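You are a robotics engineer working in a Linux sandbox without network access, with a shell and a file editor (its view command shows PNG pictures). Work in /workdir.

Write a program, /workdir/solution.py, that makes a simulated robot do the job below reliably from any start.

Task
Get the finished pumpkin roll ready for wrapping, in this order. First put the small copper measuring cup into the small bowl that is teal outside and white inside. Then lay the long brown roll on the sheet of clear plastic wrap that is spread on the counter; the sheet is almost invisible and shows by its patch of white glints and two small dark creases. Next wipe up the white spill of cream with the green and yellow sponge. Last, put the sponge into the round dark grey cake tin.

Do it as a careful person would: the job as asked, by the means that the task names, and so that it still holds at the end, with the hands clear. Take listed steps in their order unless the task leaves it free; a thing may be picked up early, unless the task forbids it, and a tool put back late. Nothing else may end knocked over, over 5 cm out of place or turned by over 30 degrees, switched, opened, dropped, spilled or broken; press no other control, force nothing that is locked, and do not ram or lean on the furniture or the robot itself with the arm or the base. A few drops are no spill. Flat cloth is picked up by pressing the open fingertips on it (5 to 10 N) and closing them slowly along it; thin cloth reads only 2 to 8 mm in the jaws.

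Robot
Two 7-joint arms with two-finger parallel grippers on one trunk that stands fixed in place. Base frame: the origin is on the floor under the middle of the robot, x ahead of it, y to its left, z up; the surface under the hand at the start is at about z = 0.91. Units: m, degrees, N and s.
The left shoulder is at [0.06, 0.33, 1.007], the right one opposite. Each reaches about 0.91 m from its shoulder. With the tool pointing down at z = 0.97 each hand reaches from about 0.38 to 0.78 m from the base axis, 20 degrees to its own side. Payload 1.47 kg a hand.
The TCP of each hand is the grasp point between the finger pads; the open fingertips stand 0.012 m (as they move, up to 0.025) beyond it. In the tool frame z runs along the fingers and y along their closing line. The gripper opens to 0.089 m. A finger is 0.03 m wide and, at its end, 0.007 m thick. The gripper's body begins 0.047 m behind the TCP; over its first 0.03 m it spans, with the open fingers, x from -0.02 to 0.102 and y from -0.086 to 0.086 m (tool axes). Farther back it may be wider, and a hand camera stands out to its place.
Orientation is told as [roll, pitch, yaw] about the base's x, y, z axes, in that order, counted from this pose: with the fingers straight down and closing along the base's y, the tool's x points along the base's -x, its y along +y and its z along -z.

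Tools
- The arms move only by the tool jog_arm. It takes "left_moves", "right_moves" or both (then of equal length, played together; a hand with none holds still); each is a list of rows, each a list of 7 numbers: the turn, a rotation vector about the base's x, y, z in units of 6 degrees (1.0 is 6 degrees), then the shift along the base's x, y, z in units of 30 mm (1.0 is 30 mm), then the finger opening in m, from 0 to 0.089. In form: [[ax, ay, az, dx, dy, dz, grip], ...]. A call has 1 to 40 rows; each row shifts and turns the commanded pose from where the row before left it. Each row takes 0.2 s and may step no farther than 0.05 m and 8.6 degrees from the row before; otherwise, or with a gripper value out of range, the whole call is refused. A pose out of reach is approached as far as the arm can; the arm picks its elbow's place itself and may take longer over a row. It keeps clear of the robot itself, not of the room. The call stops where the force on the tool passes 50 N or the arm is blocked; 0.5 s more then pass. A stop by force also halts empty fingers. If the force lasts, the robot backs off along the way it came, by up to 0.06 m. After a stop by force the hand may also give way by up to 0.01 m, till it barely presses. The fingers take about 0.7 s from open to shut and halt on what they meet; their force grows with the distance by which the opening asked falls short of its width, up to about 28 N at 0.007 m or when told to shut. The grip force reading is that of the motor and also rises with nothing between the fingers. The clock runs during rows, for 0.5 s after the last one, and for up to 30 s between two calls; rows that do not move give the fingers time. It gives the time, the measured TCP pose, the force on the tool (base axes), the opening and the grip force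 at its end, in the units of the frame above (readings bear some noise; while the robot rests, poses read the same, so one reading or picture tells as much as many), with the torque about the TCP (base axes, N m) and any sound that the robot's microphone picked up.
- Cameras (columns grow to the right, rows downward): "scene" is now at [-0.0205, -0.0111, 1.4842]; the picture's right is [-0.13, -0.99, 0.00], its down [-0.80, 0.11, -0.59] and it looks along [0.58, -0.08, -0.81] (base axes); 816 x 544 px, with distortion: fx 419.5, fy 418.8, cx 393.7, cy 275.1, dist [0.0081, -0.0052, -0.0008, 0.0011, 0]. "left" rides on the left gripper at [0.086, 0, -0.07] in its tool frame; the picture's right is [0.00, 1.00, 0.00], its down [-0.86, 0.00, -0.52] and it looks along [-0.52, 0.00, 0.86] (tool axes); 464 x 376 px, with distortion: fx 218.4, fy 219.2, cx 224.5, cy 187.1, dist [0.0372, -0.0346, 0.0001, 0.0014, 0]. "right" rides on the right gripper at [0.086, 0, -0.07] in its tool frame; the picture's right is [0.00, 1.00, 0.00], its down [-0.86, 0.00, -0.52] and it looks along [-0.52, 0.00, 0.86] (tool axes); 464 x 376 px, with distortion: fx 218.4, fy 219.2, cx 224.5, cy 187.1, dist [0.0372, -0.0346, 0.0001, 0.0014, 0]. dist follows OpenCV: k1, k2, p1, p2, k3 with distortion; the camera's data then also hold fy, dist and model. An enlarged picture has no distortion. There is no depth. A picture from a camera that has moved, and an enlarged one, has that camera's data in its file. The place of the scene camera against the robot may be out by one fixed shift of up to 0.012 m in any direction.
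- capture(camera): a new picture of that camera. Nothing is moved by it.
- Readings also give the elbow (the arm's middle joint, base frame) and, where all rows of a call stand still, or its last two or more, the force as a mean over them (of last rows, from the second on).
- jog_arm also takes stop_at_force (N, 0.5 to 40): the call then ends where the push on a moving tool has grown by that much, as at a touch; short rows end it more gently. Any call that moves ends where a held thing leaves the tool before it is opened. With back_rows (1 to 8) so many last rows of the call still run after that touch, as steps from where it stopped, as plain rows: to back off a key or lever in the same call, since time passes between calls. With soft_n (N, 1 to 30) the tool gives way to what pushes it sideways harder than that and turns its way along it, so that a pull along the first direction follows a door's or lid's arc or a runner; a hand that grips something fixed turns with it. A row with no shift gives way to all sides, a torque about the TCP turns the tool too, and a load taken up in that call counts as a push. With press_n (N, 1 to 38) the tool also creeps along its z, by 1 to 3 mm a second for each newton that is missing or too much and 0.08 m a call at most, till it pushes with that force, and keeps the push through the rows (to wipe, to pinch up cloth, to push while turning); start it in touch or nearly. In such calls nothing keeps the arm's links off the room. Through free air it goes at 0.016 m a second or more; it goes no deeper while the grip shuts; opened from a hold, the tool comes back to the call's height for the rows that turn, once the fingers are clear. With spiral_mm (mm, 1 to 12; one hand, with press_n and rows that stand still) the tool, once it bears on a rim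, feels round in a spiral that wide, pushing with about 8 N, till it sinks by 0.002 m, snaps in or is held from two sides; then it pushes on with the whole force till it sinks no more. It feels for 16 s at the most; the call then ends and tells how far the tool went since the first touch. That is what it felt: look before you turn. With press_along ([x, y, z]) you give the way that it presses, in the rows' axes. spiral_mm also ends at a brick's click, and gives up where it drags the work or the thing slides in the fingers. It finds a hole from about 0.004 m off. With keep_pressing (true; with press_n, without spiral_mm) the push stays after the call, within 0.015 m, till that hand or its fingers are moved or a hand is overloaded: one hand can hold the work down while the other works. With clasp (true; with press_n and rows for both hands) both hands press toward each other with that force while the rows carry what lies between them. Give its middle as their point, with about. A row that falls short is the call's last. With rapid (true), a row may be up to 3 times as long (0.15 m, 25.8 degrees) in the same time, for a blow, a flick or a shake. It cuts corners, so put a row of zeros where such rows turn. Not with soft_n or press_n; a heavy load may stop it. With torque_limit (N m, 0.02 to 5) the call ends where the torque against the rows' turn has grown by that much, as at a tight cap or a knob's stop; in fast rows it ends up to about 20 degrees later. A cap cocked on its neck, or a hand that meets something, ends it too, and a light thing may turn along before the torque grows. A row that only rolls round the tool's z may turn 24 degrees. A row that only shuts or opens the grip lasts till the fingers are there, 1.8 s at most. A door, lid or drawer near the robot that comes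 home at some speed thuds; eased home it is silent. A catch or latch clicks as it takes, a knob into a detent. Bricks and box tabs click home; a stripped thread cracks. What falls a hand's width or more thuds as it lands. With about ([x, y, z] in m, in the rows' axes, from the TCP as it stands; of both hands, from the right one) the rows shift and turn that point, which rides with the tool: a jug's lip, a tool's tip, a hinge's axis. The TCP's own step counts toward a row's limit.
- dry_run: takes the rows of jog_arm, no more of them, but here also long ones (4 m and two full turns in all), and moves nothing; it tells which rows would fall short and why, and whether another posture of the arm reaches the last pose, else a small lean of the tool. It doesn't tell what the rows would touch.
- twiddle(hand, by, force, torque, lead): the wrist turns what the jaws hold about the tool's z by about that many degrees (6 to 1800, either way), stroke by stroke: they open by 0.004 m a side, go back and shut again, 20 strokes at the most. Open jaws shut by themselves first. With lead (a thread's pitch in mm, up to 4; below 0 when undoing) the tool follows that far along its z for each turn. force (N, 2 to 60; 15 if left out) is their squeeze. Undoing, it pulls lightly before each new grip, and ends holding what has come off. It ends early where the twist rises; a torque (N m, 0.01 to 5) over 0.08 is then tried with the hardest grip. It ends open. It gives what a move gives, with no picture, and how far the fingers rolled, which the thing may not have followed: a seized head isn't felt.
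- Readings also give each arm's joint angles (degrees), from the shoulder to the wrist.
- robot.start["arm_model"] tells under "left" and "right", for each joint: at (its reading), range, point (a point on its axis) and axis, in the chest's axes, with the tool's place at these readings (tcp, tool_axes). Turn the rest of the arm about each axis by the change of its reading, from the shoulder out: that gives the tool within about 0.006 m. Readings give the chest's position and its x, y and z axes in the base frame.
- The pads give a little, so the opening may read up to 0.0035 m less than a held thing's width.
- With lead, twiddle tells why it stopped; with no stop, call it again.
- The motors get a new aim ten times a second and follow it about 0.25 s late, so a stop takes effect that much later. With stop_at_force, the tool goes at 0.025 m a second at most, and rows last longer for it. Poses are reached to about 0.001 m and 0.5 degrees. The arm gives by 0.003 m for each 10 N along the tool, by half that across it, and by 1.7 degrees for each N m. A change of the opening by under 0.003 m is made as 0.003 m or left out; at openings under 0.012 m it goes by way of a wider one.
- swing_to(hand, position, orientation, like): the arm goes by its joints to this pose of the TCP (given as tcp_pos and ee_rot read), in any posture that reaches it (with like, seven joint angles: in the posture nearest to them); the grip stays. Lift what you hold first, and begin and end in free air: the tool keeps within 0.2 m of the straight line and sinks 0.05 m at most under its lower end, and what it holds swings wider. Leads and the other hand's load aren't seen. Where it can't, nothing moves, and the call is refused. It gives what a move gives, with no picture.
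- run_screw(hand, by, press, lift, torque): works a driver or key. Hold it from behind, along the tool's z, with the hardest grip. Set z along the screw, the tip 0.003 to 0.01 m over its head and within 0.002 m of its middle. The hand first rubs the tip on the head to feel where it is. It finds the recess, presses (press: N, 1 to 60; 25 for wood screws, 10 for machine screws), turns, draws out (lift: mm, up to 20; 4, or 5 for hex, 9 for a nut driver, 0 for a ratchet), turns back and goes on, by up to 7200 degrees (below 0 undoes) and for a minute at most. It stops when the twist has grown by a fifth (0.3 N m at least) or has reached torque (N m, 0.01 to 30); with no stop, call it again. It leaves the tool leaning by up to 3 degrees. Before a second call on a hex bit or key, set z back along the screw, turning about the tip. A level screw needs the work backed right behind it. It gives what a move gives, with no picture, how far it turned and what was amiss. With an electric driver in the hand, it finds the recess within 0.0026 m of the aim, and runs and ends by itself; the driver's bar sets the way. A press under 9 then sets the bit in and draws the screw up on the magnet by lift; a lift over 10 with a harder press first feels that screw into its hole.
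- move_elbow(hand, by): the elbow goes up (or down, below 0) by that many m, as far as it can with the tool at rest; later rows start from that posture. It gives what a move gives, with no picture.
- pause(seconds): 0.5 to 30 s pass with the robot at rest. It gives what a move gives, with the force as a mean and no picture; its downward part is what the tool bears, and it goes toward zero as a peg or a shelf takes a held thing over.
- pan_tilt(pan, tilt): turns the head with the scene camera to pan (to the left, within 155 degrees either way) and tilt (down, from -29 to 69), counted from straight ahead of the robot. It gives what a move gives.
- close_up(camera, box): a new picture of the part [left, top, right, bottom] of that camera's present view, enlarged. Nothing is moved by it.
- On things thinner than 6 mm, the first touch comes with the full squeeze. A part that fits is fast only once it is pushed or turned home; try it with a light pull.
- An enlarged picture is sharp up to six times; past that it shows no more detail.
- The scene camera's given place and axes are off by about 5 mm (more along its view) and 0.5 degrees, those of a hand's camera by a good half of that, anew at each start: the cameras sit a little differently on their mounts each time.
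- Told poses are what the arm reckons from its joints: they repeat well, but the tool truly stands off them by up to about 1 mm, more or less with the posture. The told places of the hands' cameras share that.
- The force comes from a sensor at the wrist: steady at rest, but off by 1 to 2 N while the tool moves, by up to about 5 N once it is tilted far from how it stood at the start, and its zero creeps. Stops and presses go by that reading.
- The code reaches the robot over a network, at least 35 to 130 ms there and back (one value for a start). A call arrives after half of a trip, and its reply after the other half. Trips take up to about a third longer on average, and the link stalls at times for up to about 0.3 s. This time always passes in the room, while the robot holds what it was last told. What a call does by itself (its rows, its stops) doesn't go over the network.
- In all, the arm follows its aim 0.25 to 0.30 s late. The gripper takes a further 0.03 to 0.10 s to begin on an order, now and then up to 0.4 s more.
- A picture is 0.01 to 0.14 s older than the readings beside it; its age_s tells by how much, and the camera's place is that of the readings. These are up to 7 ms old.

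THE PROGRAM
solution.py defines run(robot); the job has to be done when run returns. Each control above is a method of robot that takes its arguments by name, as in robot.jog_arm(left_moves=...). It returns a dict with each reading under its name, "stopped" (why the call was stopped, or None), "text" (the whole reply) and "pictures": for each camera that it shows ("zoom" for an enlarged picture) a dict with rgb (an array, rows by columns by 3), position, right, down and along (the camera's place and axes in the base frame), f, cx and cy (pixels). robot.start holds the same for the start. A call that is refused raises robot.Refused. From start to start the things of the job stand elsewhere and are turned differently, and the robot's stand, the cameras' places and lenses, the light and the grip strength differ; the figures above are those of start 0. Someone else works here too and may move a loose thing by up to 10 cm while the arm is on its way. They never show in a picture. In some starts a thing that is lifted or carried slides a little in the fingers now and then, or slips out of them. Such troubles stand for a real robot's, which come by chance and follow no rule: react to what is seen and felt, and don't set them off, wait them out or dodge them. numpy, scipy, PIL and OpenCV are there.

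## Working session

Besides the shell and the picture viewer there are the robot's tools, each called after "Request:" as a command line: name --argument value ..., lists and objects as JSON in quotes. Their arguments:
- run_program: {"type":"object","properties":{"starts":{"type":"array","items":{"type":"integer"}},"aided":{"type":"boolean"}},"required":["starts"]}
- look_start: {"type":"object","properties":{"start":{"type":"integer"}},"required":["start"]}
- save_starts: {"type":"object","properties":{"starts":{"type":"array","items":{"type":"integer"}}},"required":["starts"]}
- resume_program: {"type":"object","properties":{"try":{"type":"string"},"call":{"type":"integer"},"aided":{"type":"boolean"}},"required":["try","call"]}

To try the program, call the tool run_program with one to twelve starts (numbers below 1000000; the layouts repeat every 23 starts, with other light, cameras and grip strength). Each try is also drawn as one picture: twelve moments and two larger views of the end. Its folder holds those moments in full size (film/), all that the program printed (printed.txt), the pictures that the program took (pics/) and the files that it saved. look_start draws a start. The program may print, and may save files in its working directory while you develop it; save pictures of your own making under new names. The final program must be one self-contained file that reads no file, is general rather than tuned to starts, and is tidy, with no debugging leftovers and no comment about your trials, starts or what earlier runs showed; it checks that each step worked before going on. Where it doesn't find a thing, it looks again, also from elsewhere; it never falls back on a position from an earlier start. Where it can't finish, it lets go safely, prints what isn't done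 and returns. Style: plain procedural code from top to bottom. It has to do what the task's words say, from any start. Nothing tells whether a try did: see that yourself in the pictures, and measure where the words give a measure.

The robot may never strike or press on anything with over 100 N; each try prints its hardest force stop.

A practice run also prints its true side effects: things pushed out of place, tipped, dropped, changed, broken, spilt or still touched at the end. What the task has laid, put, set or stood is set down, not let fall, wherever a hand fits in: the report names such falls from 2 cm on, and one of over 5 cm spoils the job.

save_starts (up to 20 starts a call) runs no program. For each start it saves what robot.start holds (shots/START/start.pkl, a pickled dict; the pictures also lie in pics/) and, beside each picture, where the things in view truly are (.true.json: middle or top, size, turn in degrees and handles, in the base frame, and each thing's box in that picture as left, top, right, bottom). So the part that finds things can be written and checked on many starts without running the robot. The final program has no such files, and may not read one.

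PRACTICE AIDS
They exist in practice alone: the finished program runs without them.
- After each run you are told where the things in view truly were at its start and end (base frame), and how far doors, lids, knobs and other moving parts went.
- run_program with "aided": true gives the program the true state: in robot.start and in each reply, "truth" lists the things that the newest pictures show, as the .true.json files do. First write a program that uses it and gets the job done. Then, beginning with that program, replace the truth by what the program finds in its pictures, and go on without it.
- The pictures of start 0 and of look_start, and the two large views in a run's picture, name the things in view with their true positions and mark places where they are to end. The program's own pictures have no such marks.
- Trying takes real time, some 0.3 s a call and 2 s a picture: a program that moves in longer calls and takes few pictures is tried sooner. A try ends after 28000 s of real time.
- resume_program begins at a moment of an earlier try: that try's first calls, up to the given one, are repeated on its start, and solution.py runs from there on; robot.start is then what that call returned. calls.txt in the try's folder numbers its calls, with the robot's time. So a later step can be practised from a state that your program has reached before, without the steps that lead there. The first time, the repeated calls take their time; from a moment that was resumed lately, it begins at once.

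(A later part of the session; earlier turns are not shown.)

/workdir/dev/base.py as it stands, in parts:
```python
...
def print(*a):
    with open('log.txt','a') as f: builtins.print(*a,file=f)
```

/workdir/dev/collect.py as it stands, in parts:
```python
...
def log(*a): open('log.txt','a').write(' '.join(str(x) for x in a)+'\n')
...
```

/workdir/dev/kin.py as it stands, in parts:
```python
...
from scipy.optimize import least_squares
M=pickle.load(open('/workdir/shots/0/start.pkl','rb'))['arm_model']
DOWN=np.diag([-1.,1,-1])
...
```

```bash
cd /workdir; grep -E "DRY|MOVED" runs/009*/log.txt | cut -c1-330 | head; cat runs/009_start17/log.txt | cut -c1-200; grep -h swing runs/009*/log.txt | cut -c1-150 | head -6
```

```text
swing left [0.4199, 0.3603, 1.3298] [0.2, 10.0, 179.9] [-1.7, -9.7, -3.1, 65.9, 0.5, 113.9, -4.6] None 6.4
swing right [0.4197, -0.3588, 1.33] [-0.1, 10.1, -179.8] [-5.0, -9.8, -0.3, 66.0, 1.1, 113.8, -5.0] None 9.1
wrap right [ 0.328 -0.672  1.226] -52 31 err [-0.3 -0.1 -0.4] 0.2 [-24.5, -30.3, -18.3, 112.6, -15.0, 66.0, 11.4] [-0.0422, -0.3019, 1.2849] None 12.2
cup right [ 0.298 -0.743  1.166] -60 31 err [-0.2 -0.3  0.2] 0.2 [-28.1, -25.4, -25.0, 118.1, -16.7, 55.0, 12.1] [-0.0231, -0.311, 1.2919] None 13.8
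cup right [ 0.318 -0.778  1.026] -60 31 err [-0.8 -0.7 -0. ] 0.2 [-27.3, -14.2, -31.8, 132.0, -14.7, 29.9, 10.5] [0.022, -0.342, 1.302] None 15.5
cup right [ 0.295 -0.738  1.186] -60 31 err [-0.2  1.  -0.8] 0.2 [-28.5, -26.1, -23.8, 115.7, -16.4, 58.2, 11.9] [-0.0258, -0.3082, 1.2911] None 17.4
bowl right [ 0.529 -0.494  1.186] -19 31 err [0.4 0.7 0.1] 0.3 [-8.2, -18.7, -8.8, 112.0, -5.0, 55.5, 3.8] [0.0141, -0.332, 1.3008] None 20.0
roll right [ 0.358 -0.545  1.209] -36 8 err [ 0.1  0.4 -0. ] 0.3 [-15.3, -23.3, -14.2, 100.7, -6.4, 93.9, 6.2] [-0.0102, -0.324, 1.296] None 21.9
spill right [ 0.355 -0.424  1.2  ] -18 0 err [-0.6 -0.1  0.3] 0.3 [-8.4, -26.4, -6.0, 102.9, -2.8, 103.3, 3.1] [-0.0241, -0.3229, 1.293] None 23.7
sponge right [ 0.248 -0.125  1.2  ] 47 0 err [-1.1  0.2 -0.1] 0.2 [16.2, -34.5, 17.6, 106.5, 10.2, 106.3, -13.8] [-0.064, -0.3492, 1.277] None 26.6
tin right [ 0.437 -0.235  1.221] 14 14 err [-1.  -1.3  0.3] 0.1 [2.8, -23.7, 7.6, 101.9, 4.0, 87.1, -3.7] [-0.0112, -0.3269, 1.2958] None 28.9
swing left [0.4201, 0.3605, 1.3299] [0.0, 10.1, -179.8] [-1.4, -9.8, -3.2, 66.0, 0.2, 113.7, -4.3] None 6.1
swing right [0.4197, -0.3595, 1.3296] [-0.3, 9.9, 179.8] [-4.4, -9.6, -1.0, 65.8, 1.1, 114.0, -4.7] None 10.0
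swing left [0.4201, 0.3597, 1.3302] [0.1, 9.8, 179.8] [0.0, -9.4, -4.3, 65.4, 0.1, 114.2, -4.4] None 6.5
swing right [0.4198, -0.3607, 1.33] [-0.2, 9.9, 180.0] [0.6, -9.6, -4.9, 65.6, 0.1, 114.1, -4.2] None 10.1
swing left [0.4195, 0.36, 1.3293] [0.1, 9.9, -179.8] [0.2, -9.8, -4.4, 66.0, 0.0, 113.9, -4.0] None 6.0
swing right [0.4196, -0.36, 1.33] [-0.2, 10.2, -180.0] [-5.7, -9.9, 0.1, 66.2, 1.3, 113.7, -5.1] None 9.2
```

```bash
cd /workdir; cat > dev/data.py <<'E'
import pickle,glob,cv2,numpy as np
def load(pat='runs/009*'):
    out=[]
    for d in sorted(glob.glob('/workdir/'+pat),key=lambda s:(s.split('/')[-1][:3],int(s.split('start')[1]))):
        try: P=pickle.load(open(d+'/pics.pkl','rb'))
        except FileNotFoundError: continue
        for p in P:
            p['rgb']=cv2.imdecode(p['rgb'],1); p['run']=d.split('/')[-1].replace('_start','_'); out.append(p)
    return out
def sheet(ims,cols,w,out='/workdir/dev/v.jpg',labels=None):
    R=[]
    for k,im in enumerate(ims):
        if im.ndim==2: im=np.dstack([im]*3)
        im=np.ascontiguousarray(np.clip(im,0,255).astype(np.uint8)[...,::-1]); im=cv2.resize(im,(w,int(im.shape[0]*w/im.shape[1])),interpolation=cv2.INTER_AREA)
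        if labels: cv2.putText(im,str(labels[k]),(3,13),0,.42,(0,255,255),1)
        R.append(im)
    H=max(i.shape[0] for i in R); n=-(-len(R)//cols); W=np.zeros((n*H,cols*w,3),np.uint8)
    for k,i in enumerate(R): W[k//cols*H:k//cols*H+i.shape[0],k%cols*w:k%cols*w+w]=i
    cv2.imwrite(out,W,[1,92])
E
cd dev; python3 -c "
from data import *
P=[p for p in load() if p['run'] in('009_17','009_10') and p['tag'] not in('surveyz',)]
sheet([p['rgb'] for p in P],5,380,labels=[p['run']+' '+p['tag'] for p in P])"
```

```text
(no output)
```

View /workdir/dev/v.jpg

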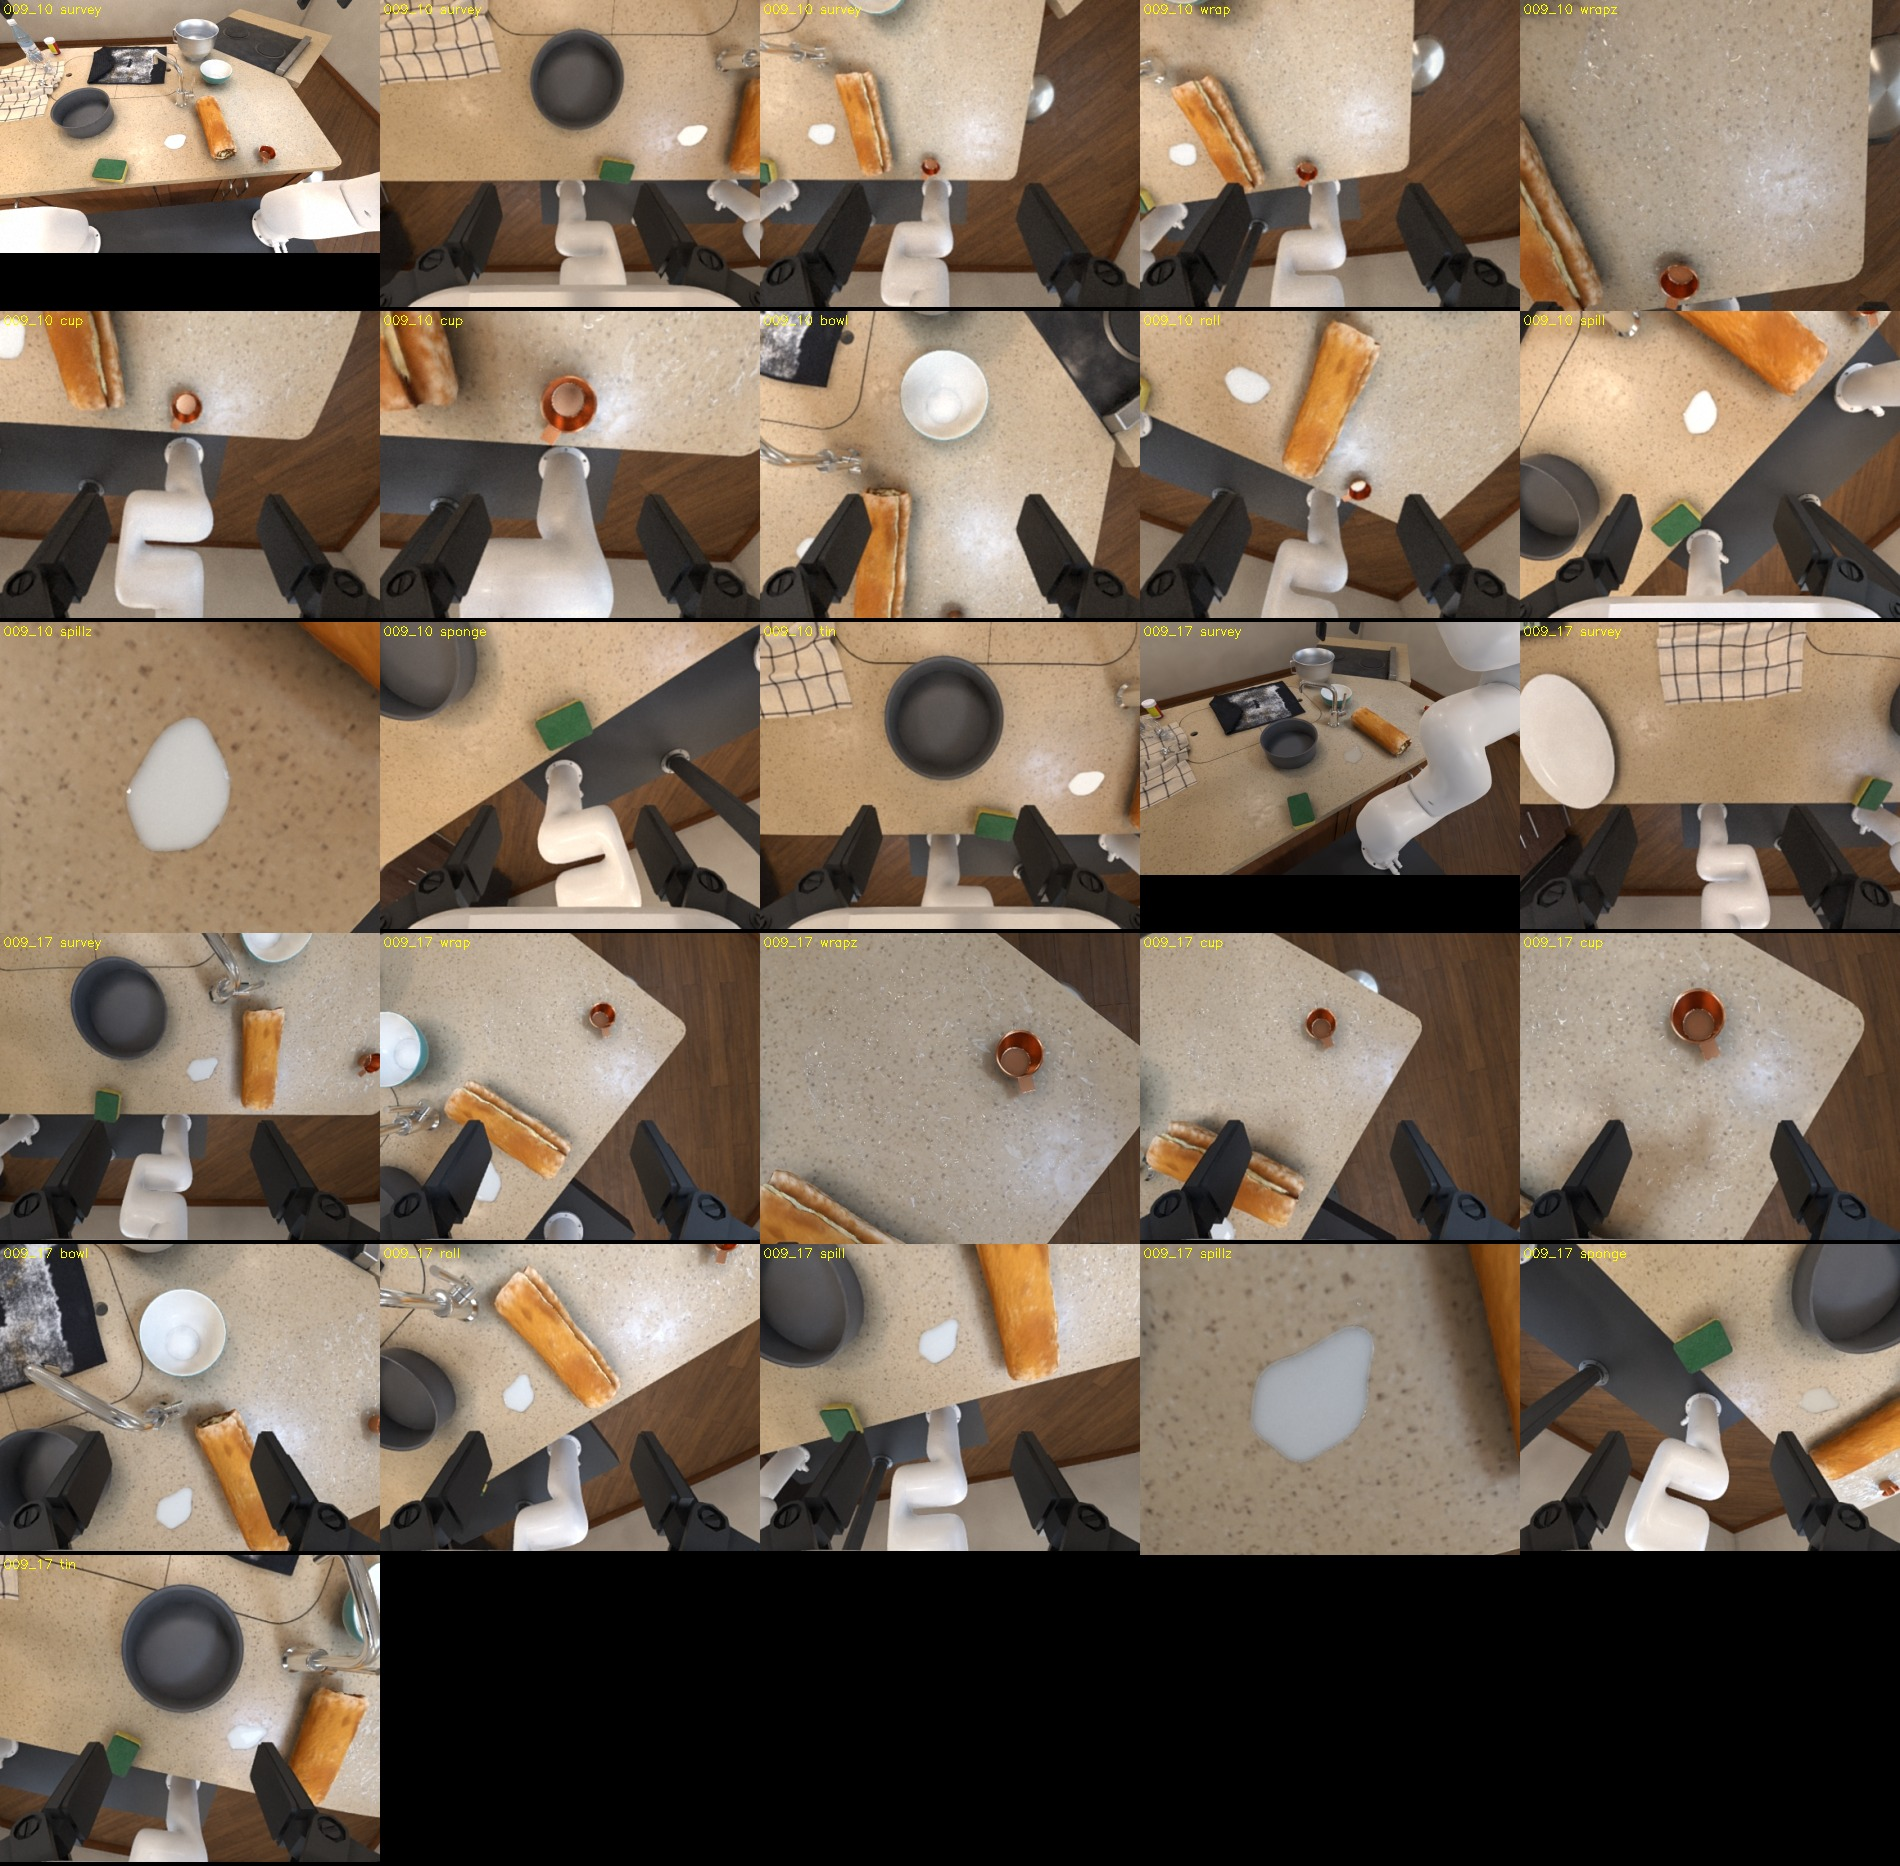

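```bash
cd /workdir/dev; cat > geo.py <<'E'
import numpy as np, cv2
TOP=.91
def project(pic, points):
    d = points - pic['position']
    depth = np.maximum(d @ pic['along'], 1e-3)
    x, y = d @ pic['right'] / depth, d @ pic['down'] / depth
    k1, k2, p1, p2, k3 = pic.get('dist', np.zeros(5))
    r2 = np.minimum(x * x + y * y, 2.5)
    g = 1 + r2 * (k1 + r2 * (k2 + r2 * k3))
    u = (x * g + 2 * p1 * x * y + p2 * (r2 + 2 * x * x)) * pic['f'] + pic['cx']
    v = (y * g + 2 * p2 * x * y + p1 * (r2 + 2 * y * y)) * pic.get('fy', pic['f']) + pic['cy']
    return u.astype(np.float32), v.astype(np.float32)
def plan(pic,z,c,half,cell):
    t=np.arange(-half,half+cell/2,cell)
    X,Y=np.meshgrid(c[0]+t,c[1]+t,indexing='ij')
    u,v=project(pic,np.dstack([X,Y,np.full_like(X,z)]))
    return cv2.remap(pic['rgb'],u,v,cv2.INTER_LINEAR),X,Y
E
cat > stats.py <<'E'
from data import *; from geo import *
P=load()
def feats(rgb):
    l=np.log(rgb.astype(np.float32)+8); return np.dstack([l[...,0]-l[...,1],l[...,2]-l[...,1],l[...,1]])
def ref(p):
    f=feats(p['rgb']); m=(f[...,0]>.03)&(f[...,0]<.3)&(f[...,1]>-.45)&(f[...,1]<-.08)&(f[...,2]>4.5)
    return np.median(f[m],0),m.mean()
import collections
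S=collections.defaultdict(list)
for p in P:
    r,fr=ref(p); S['ref_'+p['cam']].append(np.r_[r,r,r])
    T={t['name']:t for t in p['truth']}
    for n,tag,z,r0,r1,lab in (('copper measuring cup','cup',.94,0,.026,'cup'),('cereal bowl','bowl',.978,0,.068,'bowl'),('cereal bowl','bowl',.978,.08,.1,'bowlout'),('pumpkin roll','roll',.97,0,.03,'roll'),('sponge','sponge',.94,0,.022,'sponge'),('cake tin','tin',.985,0,.1,'tin'),('cake tin','tin',.985,.11,.13,'tinout'),('plastic wrap sheet','wrap',.91,0,.1,'wrap')):
        if p['tag']==tag and n in T:
            im,X,Y=plan(p,z,T[n]['centre'],.14,.001); d=np.hypot(X-T[n]['centre'][0],Y-T[n]['centre'][1])
            f=(feats(im)-r)[(d>=r0)&(d<r1)]; S[lab].append(np.percentile(f,[10,50,90],axis=0).ravel())
np.set_printoptions(precision=2,suppress=True,linewidth=200)
for k,v in S.items():
    v=np.array(v); print(k.ljust(10),'min',v.min(0)[[0,3,6,1,4,7,2,5,8]],'max',v.max(0)[[0,3,6,1,4,7,2,5,8]])
ims=[];lab=[]
for p in P:
    if p['tag']=='cup' and p['position'][2]<1.2:
        c=[t for t in p['truth'] if 'cup' in t['name']][0]; ims.append(plan(p,.94,c['centre'],.06,.0006)[0]); lab.append(p['run']+' %d'%c['yaw'])
for p in P:
    if p['tag']=='bowl':
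        c=[t for t in p['truth'] if 'cereal' in t['name']][0]; ims.append(plan(p,.978,c['centre'],.1,.001)[0]); lab.append(p['run'])
for p in P:
    if p['tag']=='spill':
        c=[t for t in p['truth'] if 'roll' in t['name']][0]; ims.append(plan(p,.91,np.array(c['centre'])+[-.035,.14,0],.1,.001)[0]); lab.append(p['run'])
for p in P:
    if p['tag']=='roll':
        c=[t for t in p['truth'] if 'roll' in t['name']][0]; ims.append(plan(p,.95,np.array(c['centre']),.16,.0016)[0]); lab.append(p['run'])
sheet(ims,10,180,labels=lab)
E
python3 stats.py
```

```text
ref_scene  min [ 0.08  0.08  0.08 -0.19 -0.19 -0.19  4.8   4.8   4.8 ] max [ 0.15  0.15  0.15 -0.13 -0.13 -0.13  5.22  5.22  5.22]
ref_left   min [ 0.13  0.13  0.13 -0.26 -0.26 -0.26  4.83  4.83  4.83] max [ 0.23  0.23  0.23 -0.17 -0.17 -0.17  5.24  5.24  5.24]
ref_right  min [ 0.08  0.08  0.08 -0.2  -0.2  -0.2   4.89  4.89  4.89] max [ 0.15  0.15  0.15 -0.1  -0.1  -0.1   5.26  5.26  5.26]
wrap       min [-0.07 -0.04 -0.03 -0.01  0.02  0.04 -0.1   0.07  0.1 ] max [-0.02 -0.01  0.06  0.03  0.05  0.11  0.12  0.17  0.24]
cup        min [-0.06  0.17  0.6  -0.9  -0.29 -0.17 -1.42 -0.78 -0.42] max [ 0.27  0.39  0.89 -0.52 -0.07  0.07 -1.06 -0.18  0.13]
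bowl       min [-0.15 -0.12 -0.06  0.05  0.12  0.16  0.04  0.16  0.27] max [-0.11 -0.08 -0.04  0.09  0.16  0.19  0.16  0.31  0.38]
bowlout    min [-0.08 -0.03  0.02 -0.08  0.    0.04 -0.29 -0.09  0.01] max [-0.05 -0.01  0.06 -0.02  0.03  0.07 -0.15  0.03  0.09]
roll       min [ 0.17  0.22  0.28 -0.69 -0.58 -0.47 -0.29 -0.18 -0.1 ] max [ 0.22  0.27  0.34 -0.62 -0.53 -0.4  -0.15 -0.03  0.04]
sponge     min [-0.69 -0.66 -0.62 -0.27 -0.25 -0.22 -0.6  -0.57 -0.54] max [-0.64 -0.61 -0.57 -0.19 -0.17 -0.15 -0.5  -0.46 -0.41]
tin        min [-0.16 -0.13 -0.08  0.11  0.16  0.2  -1.26 -0.98 -0.68] max [-0.12 -0.09 -0.05  0.17  0.24  0.28 -1.12 -0.86 -0.5 ]
tinout     min [-0.1  -0.02  0.03 -0.12 -0.04  0.03 -0.86 -0.11  0.01] max [-0.02  0.01  0.05 -0.04  0.04  0.17 -0.09  0.01  0.13]
```

View /workdir/dev/v.jpg

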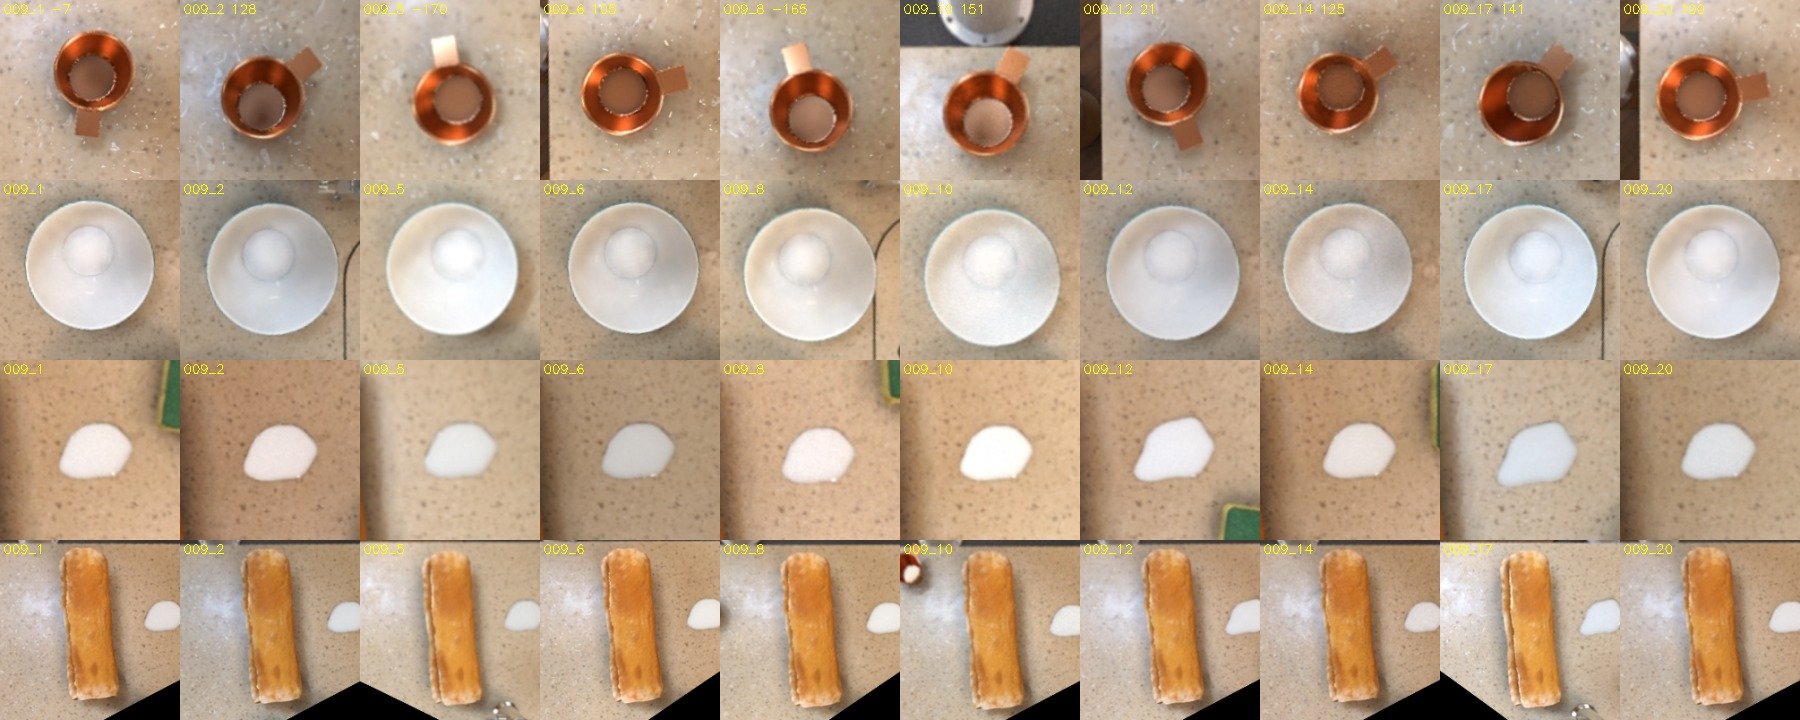

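```bash
cd /workdir/dev; cat > gl.py <<'E'
from data import *; from geo import *
P=load()
def feats(rgb):
    l=np.log(rgb.astype(np.float32)+8); f=np.dstack([l[...,0]-l[...,1],l[...,2]-l[...,1],l[...,1]])
    m=(f[...,0]>.03)&(f[...,0]<.3)&(f[...,1]>-.45)&(f[...,1]<-.08)&(f[...,2]>4.5)
    return f-np.median(f[m],0)
ims=[];lab=[]
import sys
for p in P:
    if p['tag']==sys.argv[1] and p['cam']=='right':
        rgb=p['rgb']; B=np.log(rgb[...,2].astype(np.float32)+8)
        T=B-np.log(cv2.medianBlur(rgb,9)[...,2].astype(np.float32)+8)
        f=feats(cv2.medianBlur(rgb,5))
        bare=(abs(f[...,0]+.02)<.13)&(abs(f[...,1]-.03)<.2)&(abs(f[...,2])<.45)
        bare=cv2.erode(bare.astype(np.uint8),np.ones((13,13)))>0
        sd=1.48*np.median(abs(T[bare]))
        g=(T>max(.12,4.5*sd))&bare
        v=(rgb*np.where(bare,.8,.4)[...,None]).astype(np.uint8); v[cv2.dilate(g.astype(np.uint8),np.ones((2,2)))>0]=(0,255,255)
        w=[t for t in p['truth'] if 'wrap' in t['name']]
        if w:
            u,vv=project(p,np.array(w[0]['own_corners'])); cv2.polylines(v,[np.c_[u,vv].astype(np.int32)],True,(255,0,0),1)
        ims.append(v); lab.append(p['run']+' %.3f'%sd)
sheet(ims,5,380,labels=lab)
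E
python3 gl.py wrapz
```

```text
(no output)
```

View /workdir/dev/v.jpg

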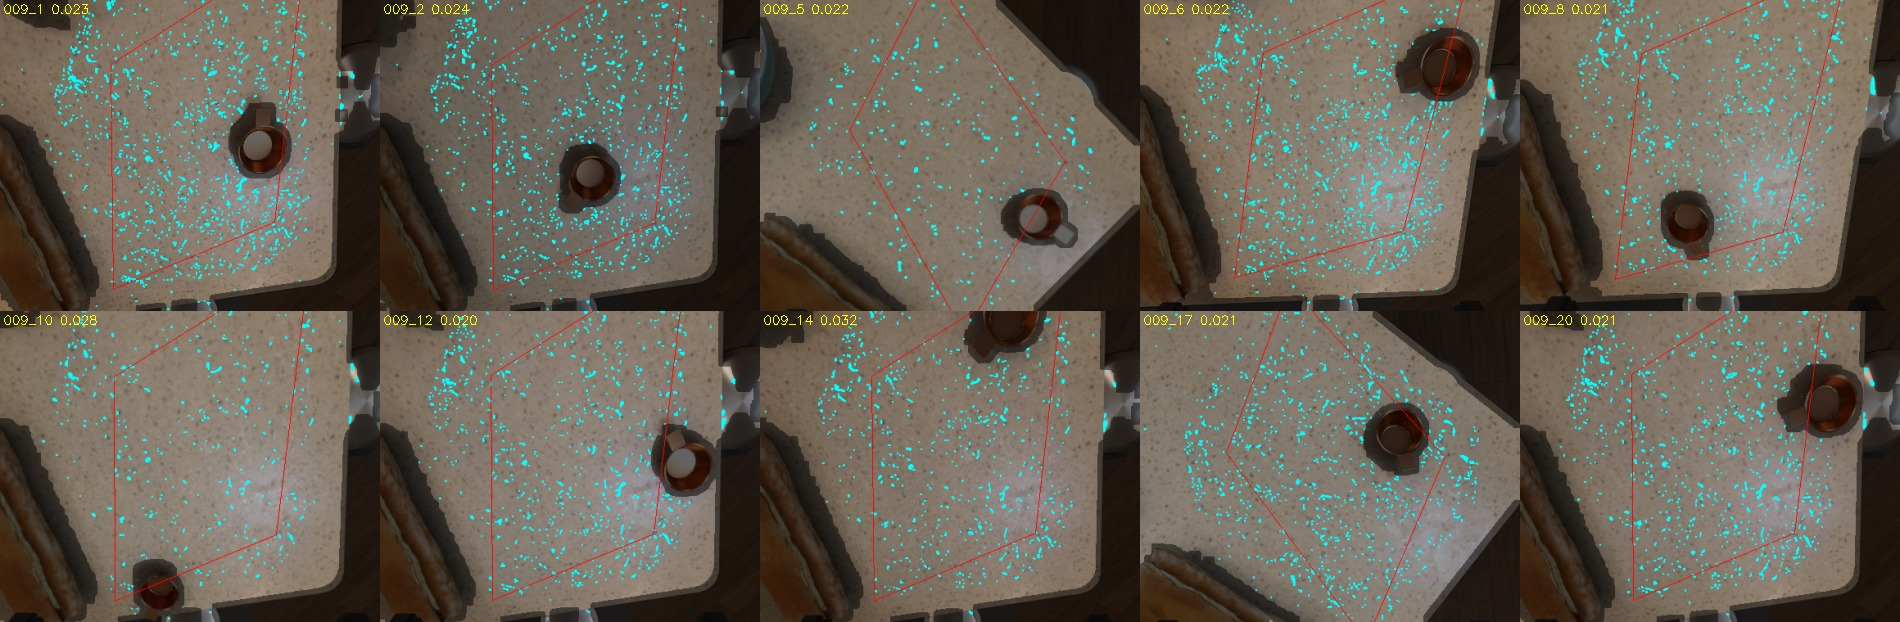

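```bash
cd /workdir/dev; cat >> geo.py <<'E'
def on_plane(pic, pixels, z):
    K = np.array([[pic['f'], 0, pic['cx']], [0, pic.get('fy', pic['f']), pic['cy']], [0, 0, 1]])
    xy = cv2.undistortPoints(np.asarray(pixels, float).reshape(-1, 1, 2), K, pic.get('dist', np.zeros(5)))[:, 0]
    rays = pic['along'] + xy[:, :1] * pic['right'] + xy[:, 1:] * pic['down']
    return (pic['position'] + rays * (z - pic['position'][2]) / np.minimum(rays[:, 2:], -1e-3))[:, :2]
E
cat > gl2.py <<'E'
from data import *; from geo import *
P=load()
def feats(rgb):
    l=np.log(rgb.astype(np.float32)+8); f=np.dstack([l[...,0]-l[...,1],l[...,2]-l[...,1],l[...,1]])
    m=(f[...,0]>.03)&(f[...,0]<.3)&(f[...,1]>-.45)&(f[...,1]<-.08)&(f[...,2]>4.5)
    return f-np.median(f[m],0)
def glints(p):
    rgb=p['rgb']; B=np.log(rgb[...,2].astype(np.float32)+8)
    T=B-np.log(cv2.medianBlur(rgb,9)[...,2].astype(np.float32)+8)
    f=feats(cv2.medianBlur(rgb,5))
    bare=(abs(f[...,0]+.02)<.13)&(abs(f[...,1]-.03)<.2)&(abs(f[...,2])<.45)
    bare=cv2.erode(bare.astype(np.uint8),np.ones((13,13)))>0
    sd=1.48*np.median(abs(T[bare]))
    g=(T>max(.10,4.5*sd))&bare
    n,_,st,c=cv2.connectedComponentsWithStats(g.astype(np.uint8))
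    return on_plane(p,c[1:],TOP) if n>1 else np.zeros((0,2))
ims=[];lab=[]
for run in sorted(set(p['run'] for p in P)):
  for sel in ([('wrapz','right')],[('survey','right'),('survey','left')],[('survey','scene')]):
    v=np.zeros((200,400,3),np.uint8); px=lambda q:np.c_[(0.9-q[:,1])*200,(1.0-q[:,0])*200].astype(np.int32)
    for p in P:
        if p['run']==run and (p['tag'],p['cam']) in sel:
            for q in px(glints(p)): cv2.circle(v,(int(q[0]),int(q[1])),0,(255,255,255),-1)
        if p['run']==run and p['tag']=='wrapz':
            w=[t for t in p['truth'] if 'wrap' in t['name']]; W=np.array(w[0]['own_corners'])
    cv2.polylines(v,[px(W)],True,(255,0,0),1); ims.append(v); lab.append(run+str(sel[0]))
sheet(ims,6,320,labels=lab)
E
python3 gl2.py
```

```text
(no output)
```

View /workdir/dev/v.jpg

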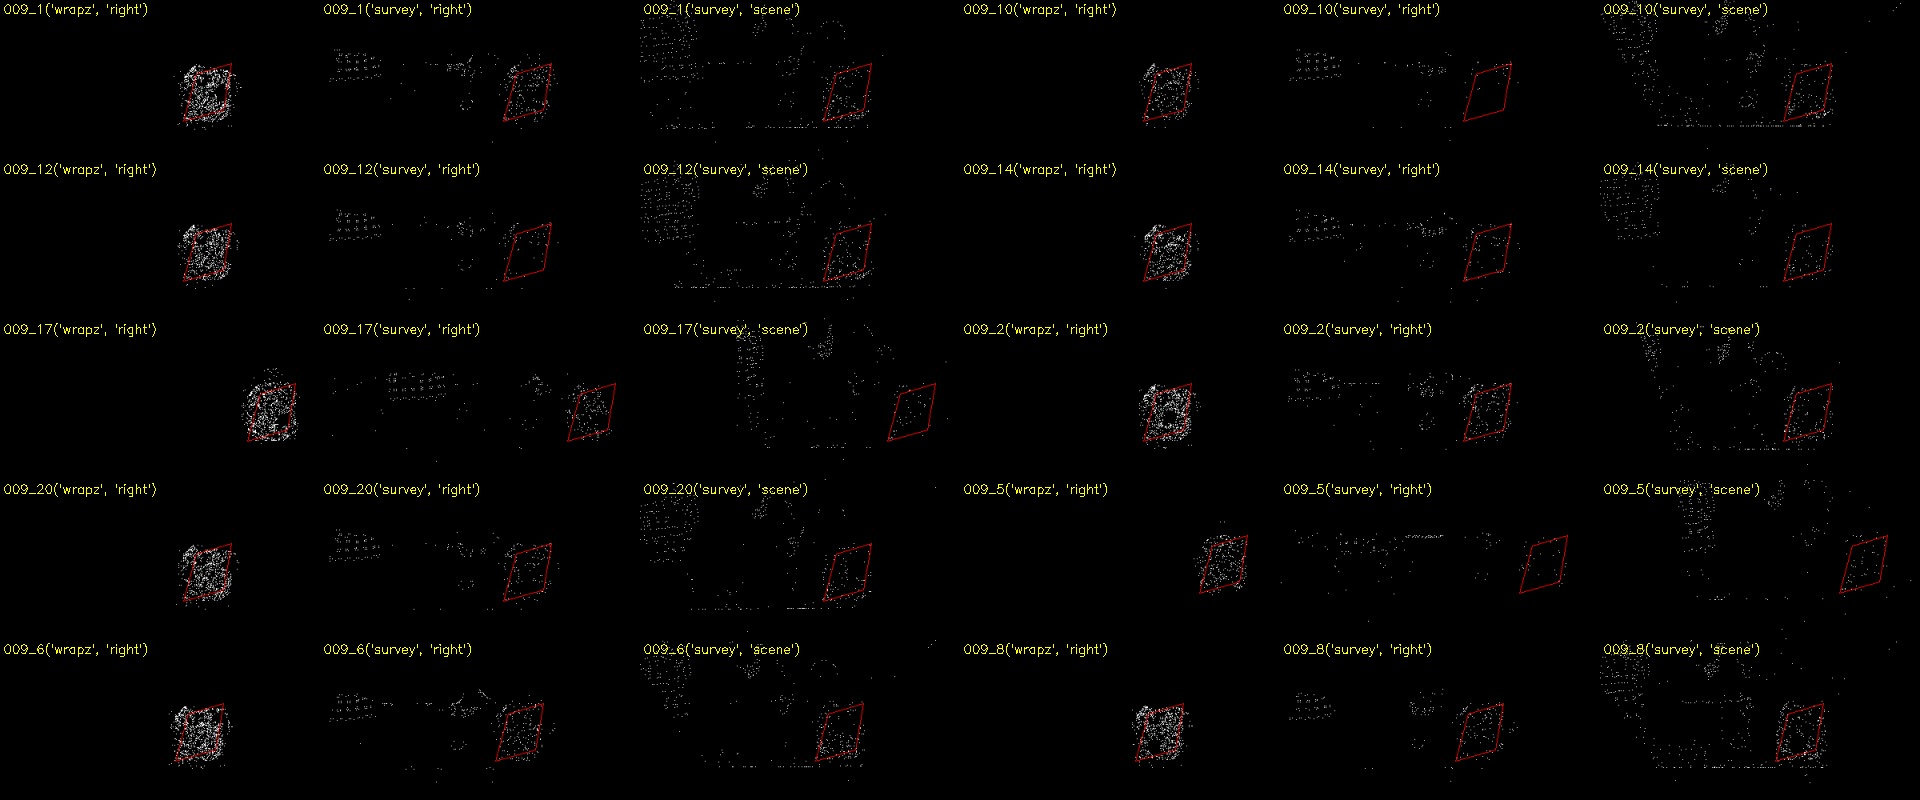

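```bash
cd /workdir/dev; cat > carve.py <<'E'
from data import *; from geo import *
P=load()
def feats(rgb):
    l=np.log(rgb.astype(np.float32)+8); f=np.dstack([l[...,0]-l[...,1],l[...,2]-l[...,1],l[...,1]])
    m=(f[...,0]>.03)&(f[...,0]<.3)&(f[...,1]>-.45)&(f[...,1]<-.08)&(f[...,2]>4.5)
    return f-np.median(f[m],0)
def low(p):
    f=feats(cv2.medianBlur(p['rgb'],3)); a,b,l=f.transpose(2,0,1)
    bare=(abs(a+.02)<.13)&(abs(b)<.17)&(abs(l)<.4)
    rough=cv2.morphologyEx(l,cv2.MORPH_GRADIENT,np.ones((3,3)))>.3
    ok=(bare|(a>.1))&~rough
    return cv2.erode(ok.astype(np.uint8),np.ones((7,7)),borderValue=0)
X,Y,Z=np.meshgrid(np.arange(.1,1.05,.01),np.arange(-1,.7,.01),[1.0,1.04,1.08,1.12,1.16],indexing='ij'); V=np.stack([X,Y,Z],-1)
ims=[];lab=[]
for run in ['009_2','009_5','009_8','009_10','009_14','009_17']:
    tall=np.ones(X.shape,bool)
    for p in P:
        if p['run']==run and p['tag'] in('survey','cup','bowl'):
            u,v=project(p,V.reshape(X.shape[0],-1,3)); m=low(p)
            tall&=cv2.remap(m,u,v,cv2.INTER_NEAREST).reshape(X.shape)==0
            if p['tag']=='bowl': keep=(p['rgb']*(.4+.6*m[...,None]))[:250]
    v=np.zeros(X.shape[:2]+(3,),np.uint8)
    for k,c in enumerate([(80,80,255),(0,255,0),(255,255,0),(255,120,0),(255,0,0)]): v[tall[...,k]]=c
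    ims+= [cv2.resize(v[::-1,::-1],None,fx=4,fy=4,interpolation=0),keep]; lab+=[run,run]
sheet(ims,4,460,labels=lab)
E
python3 carve.py
```

```text
(no output)
```

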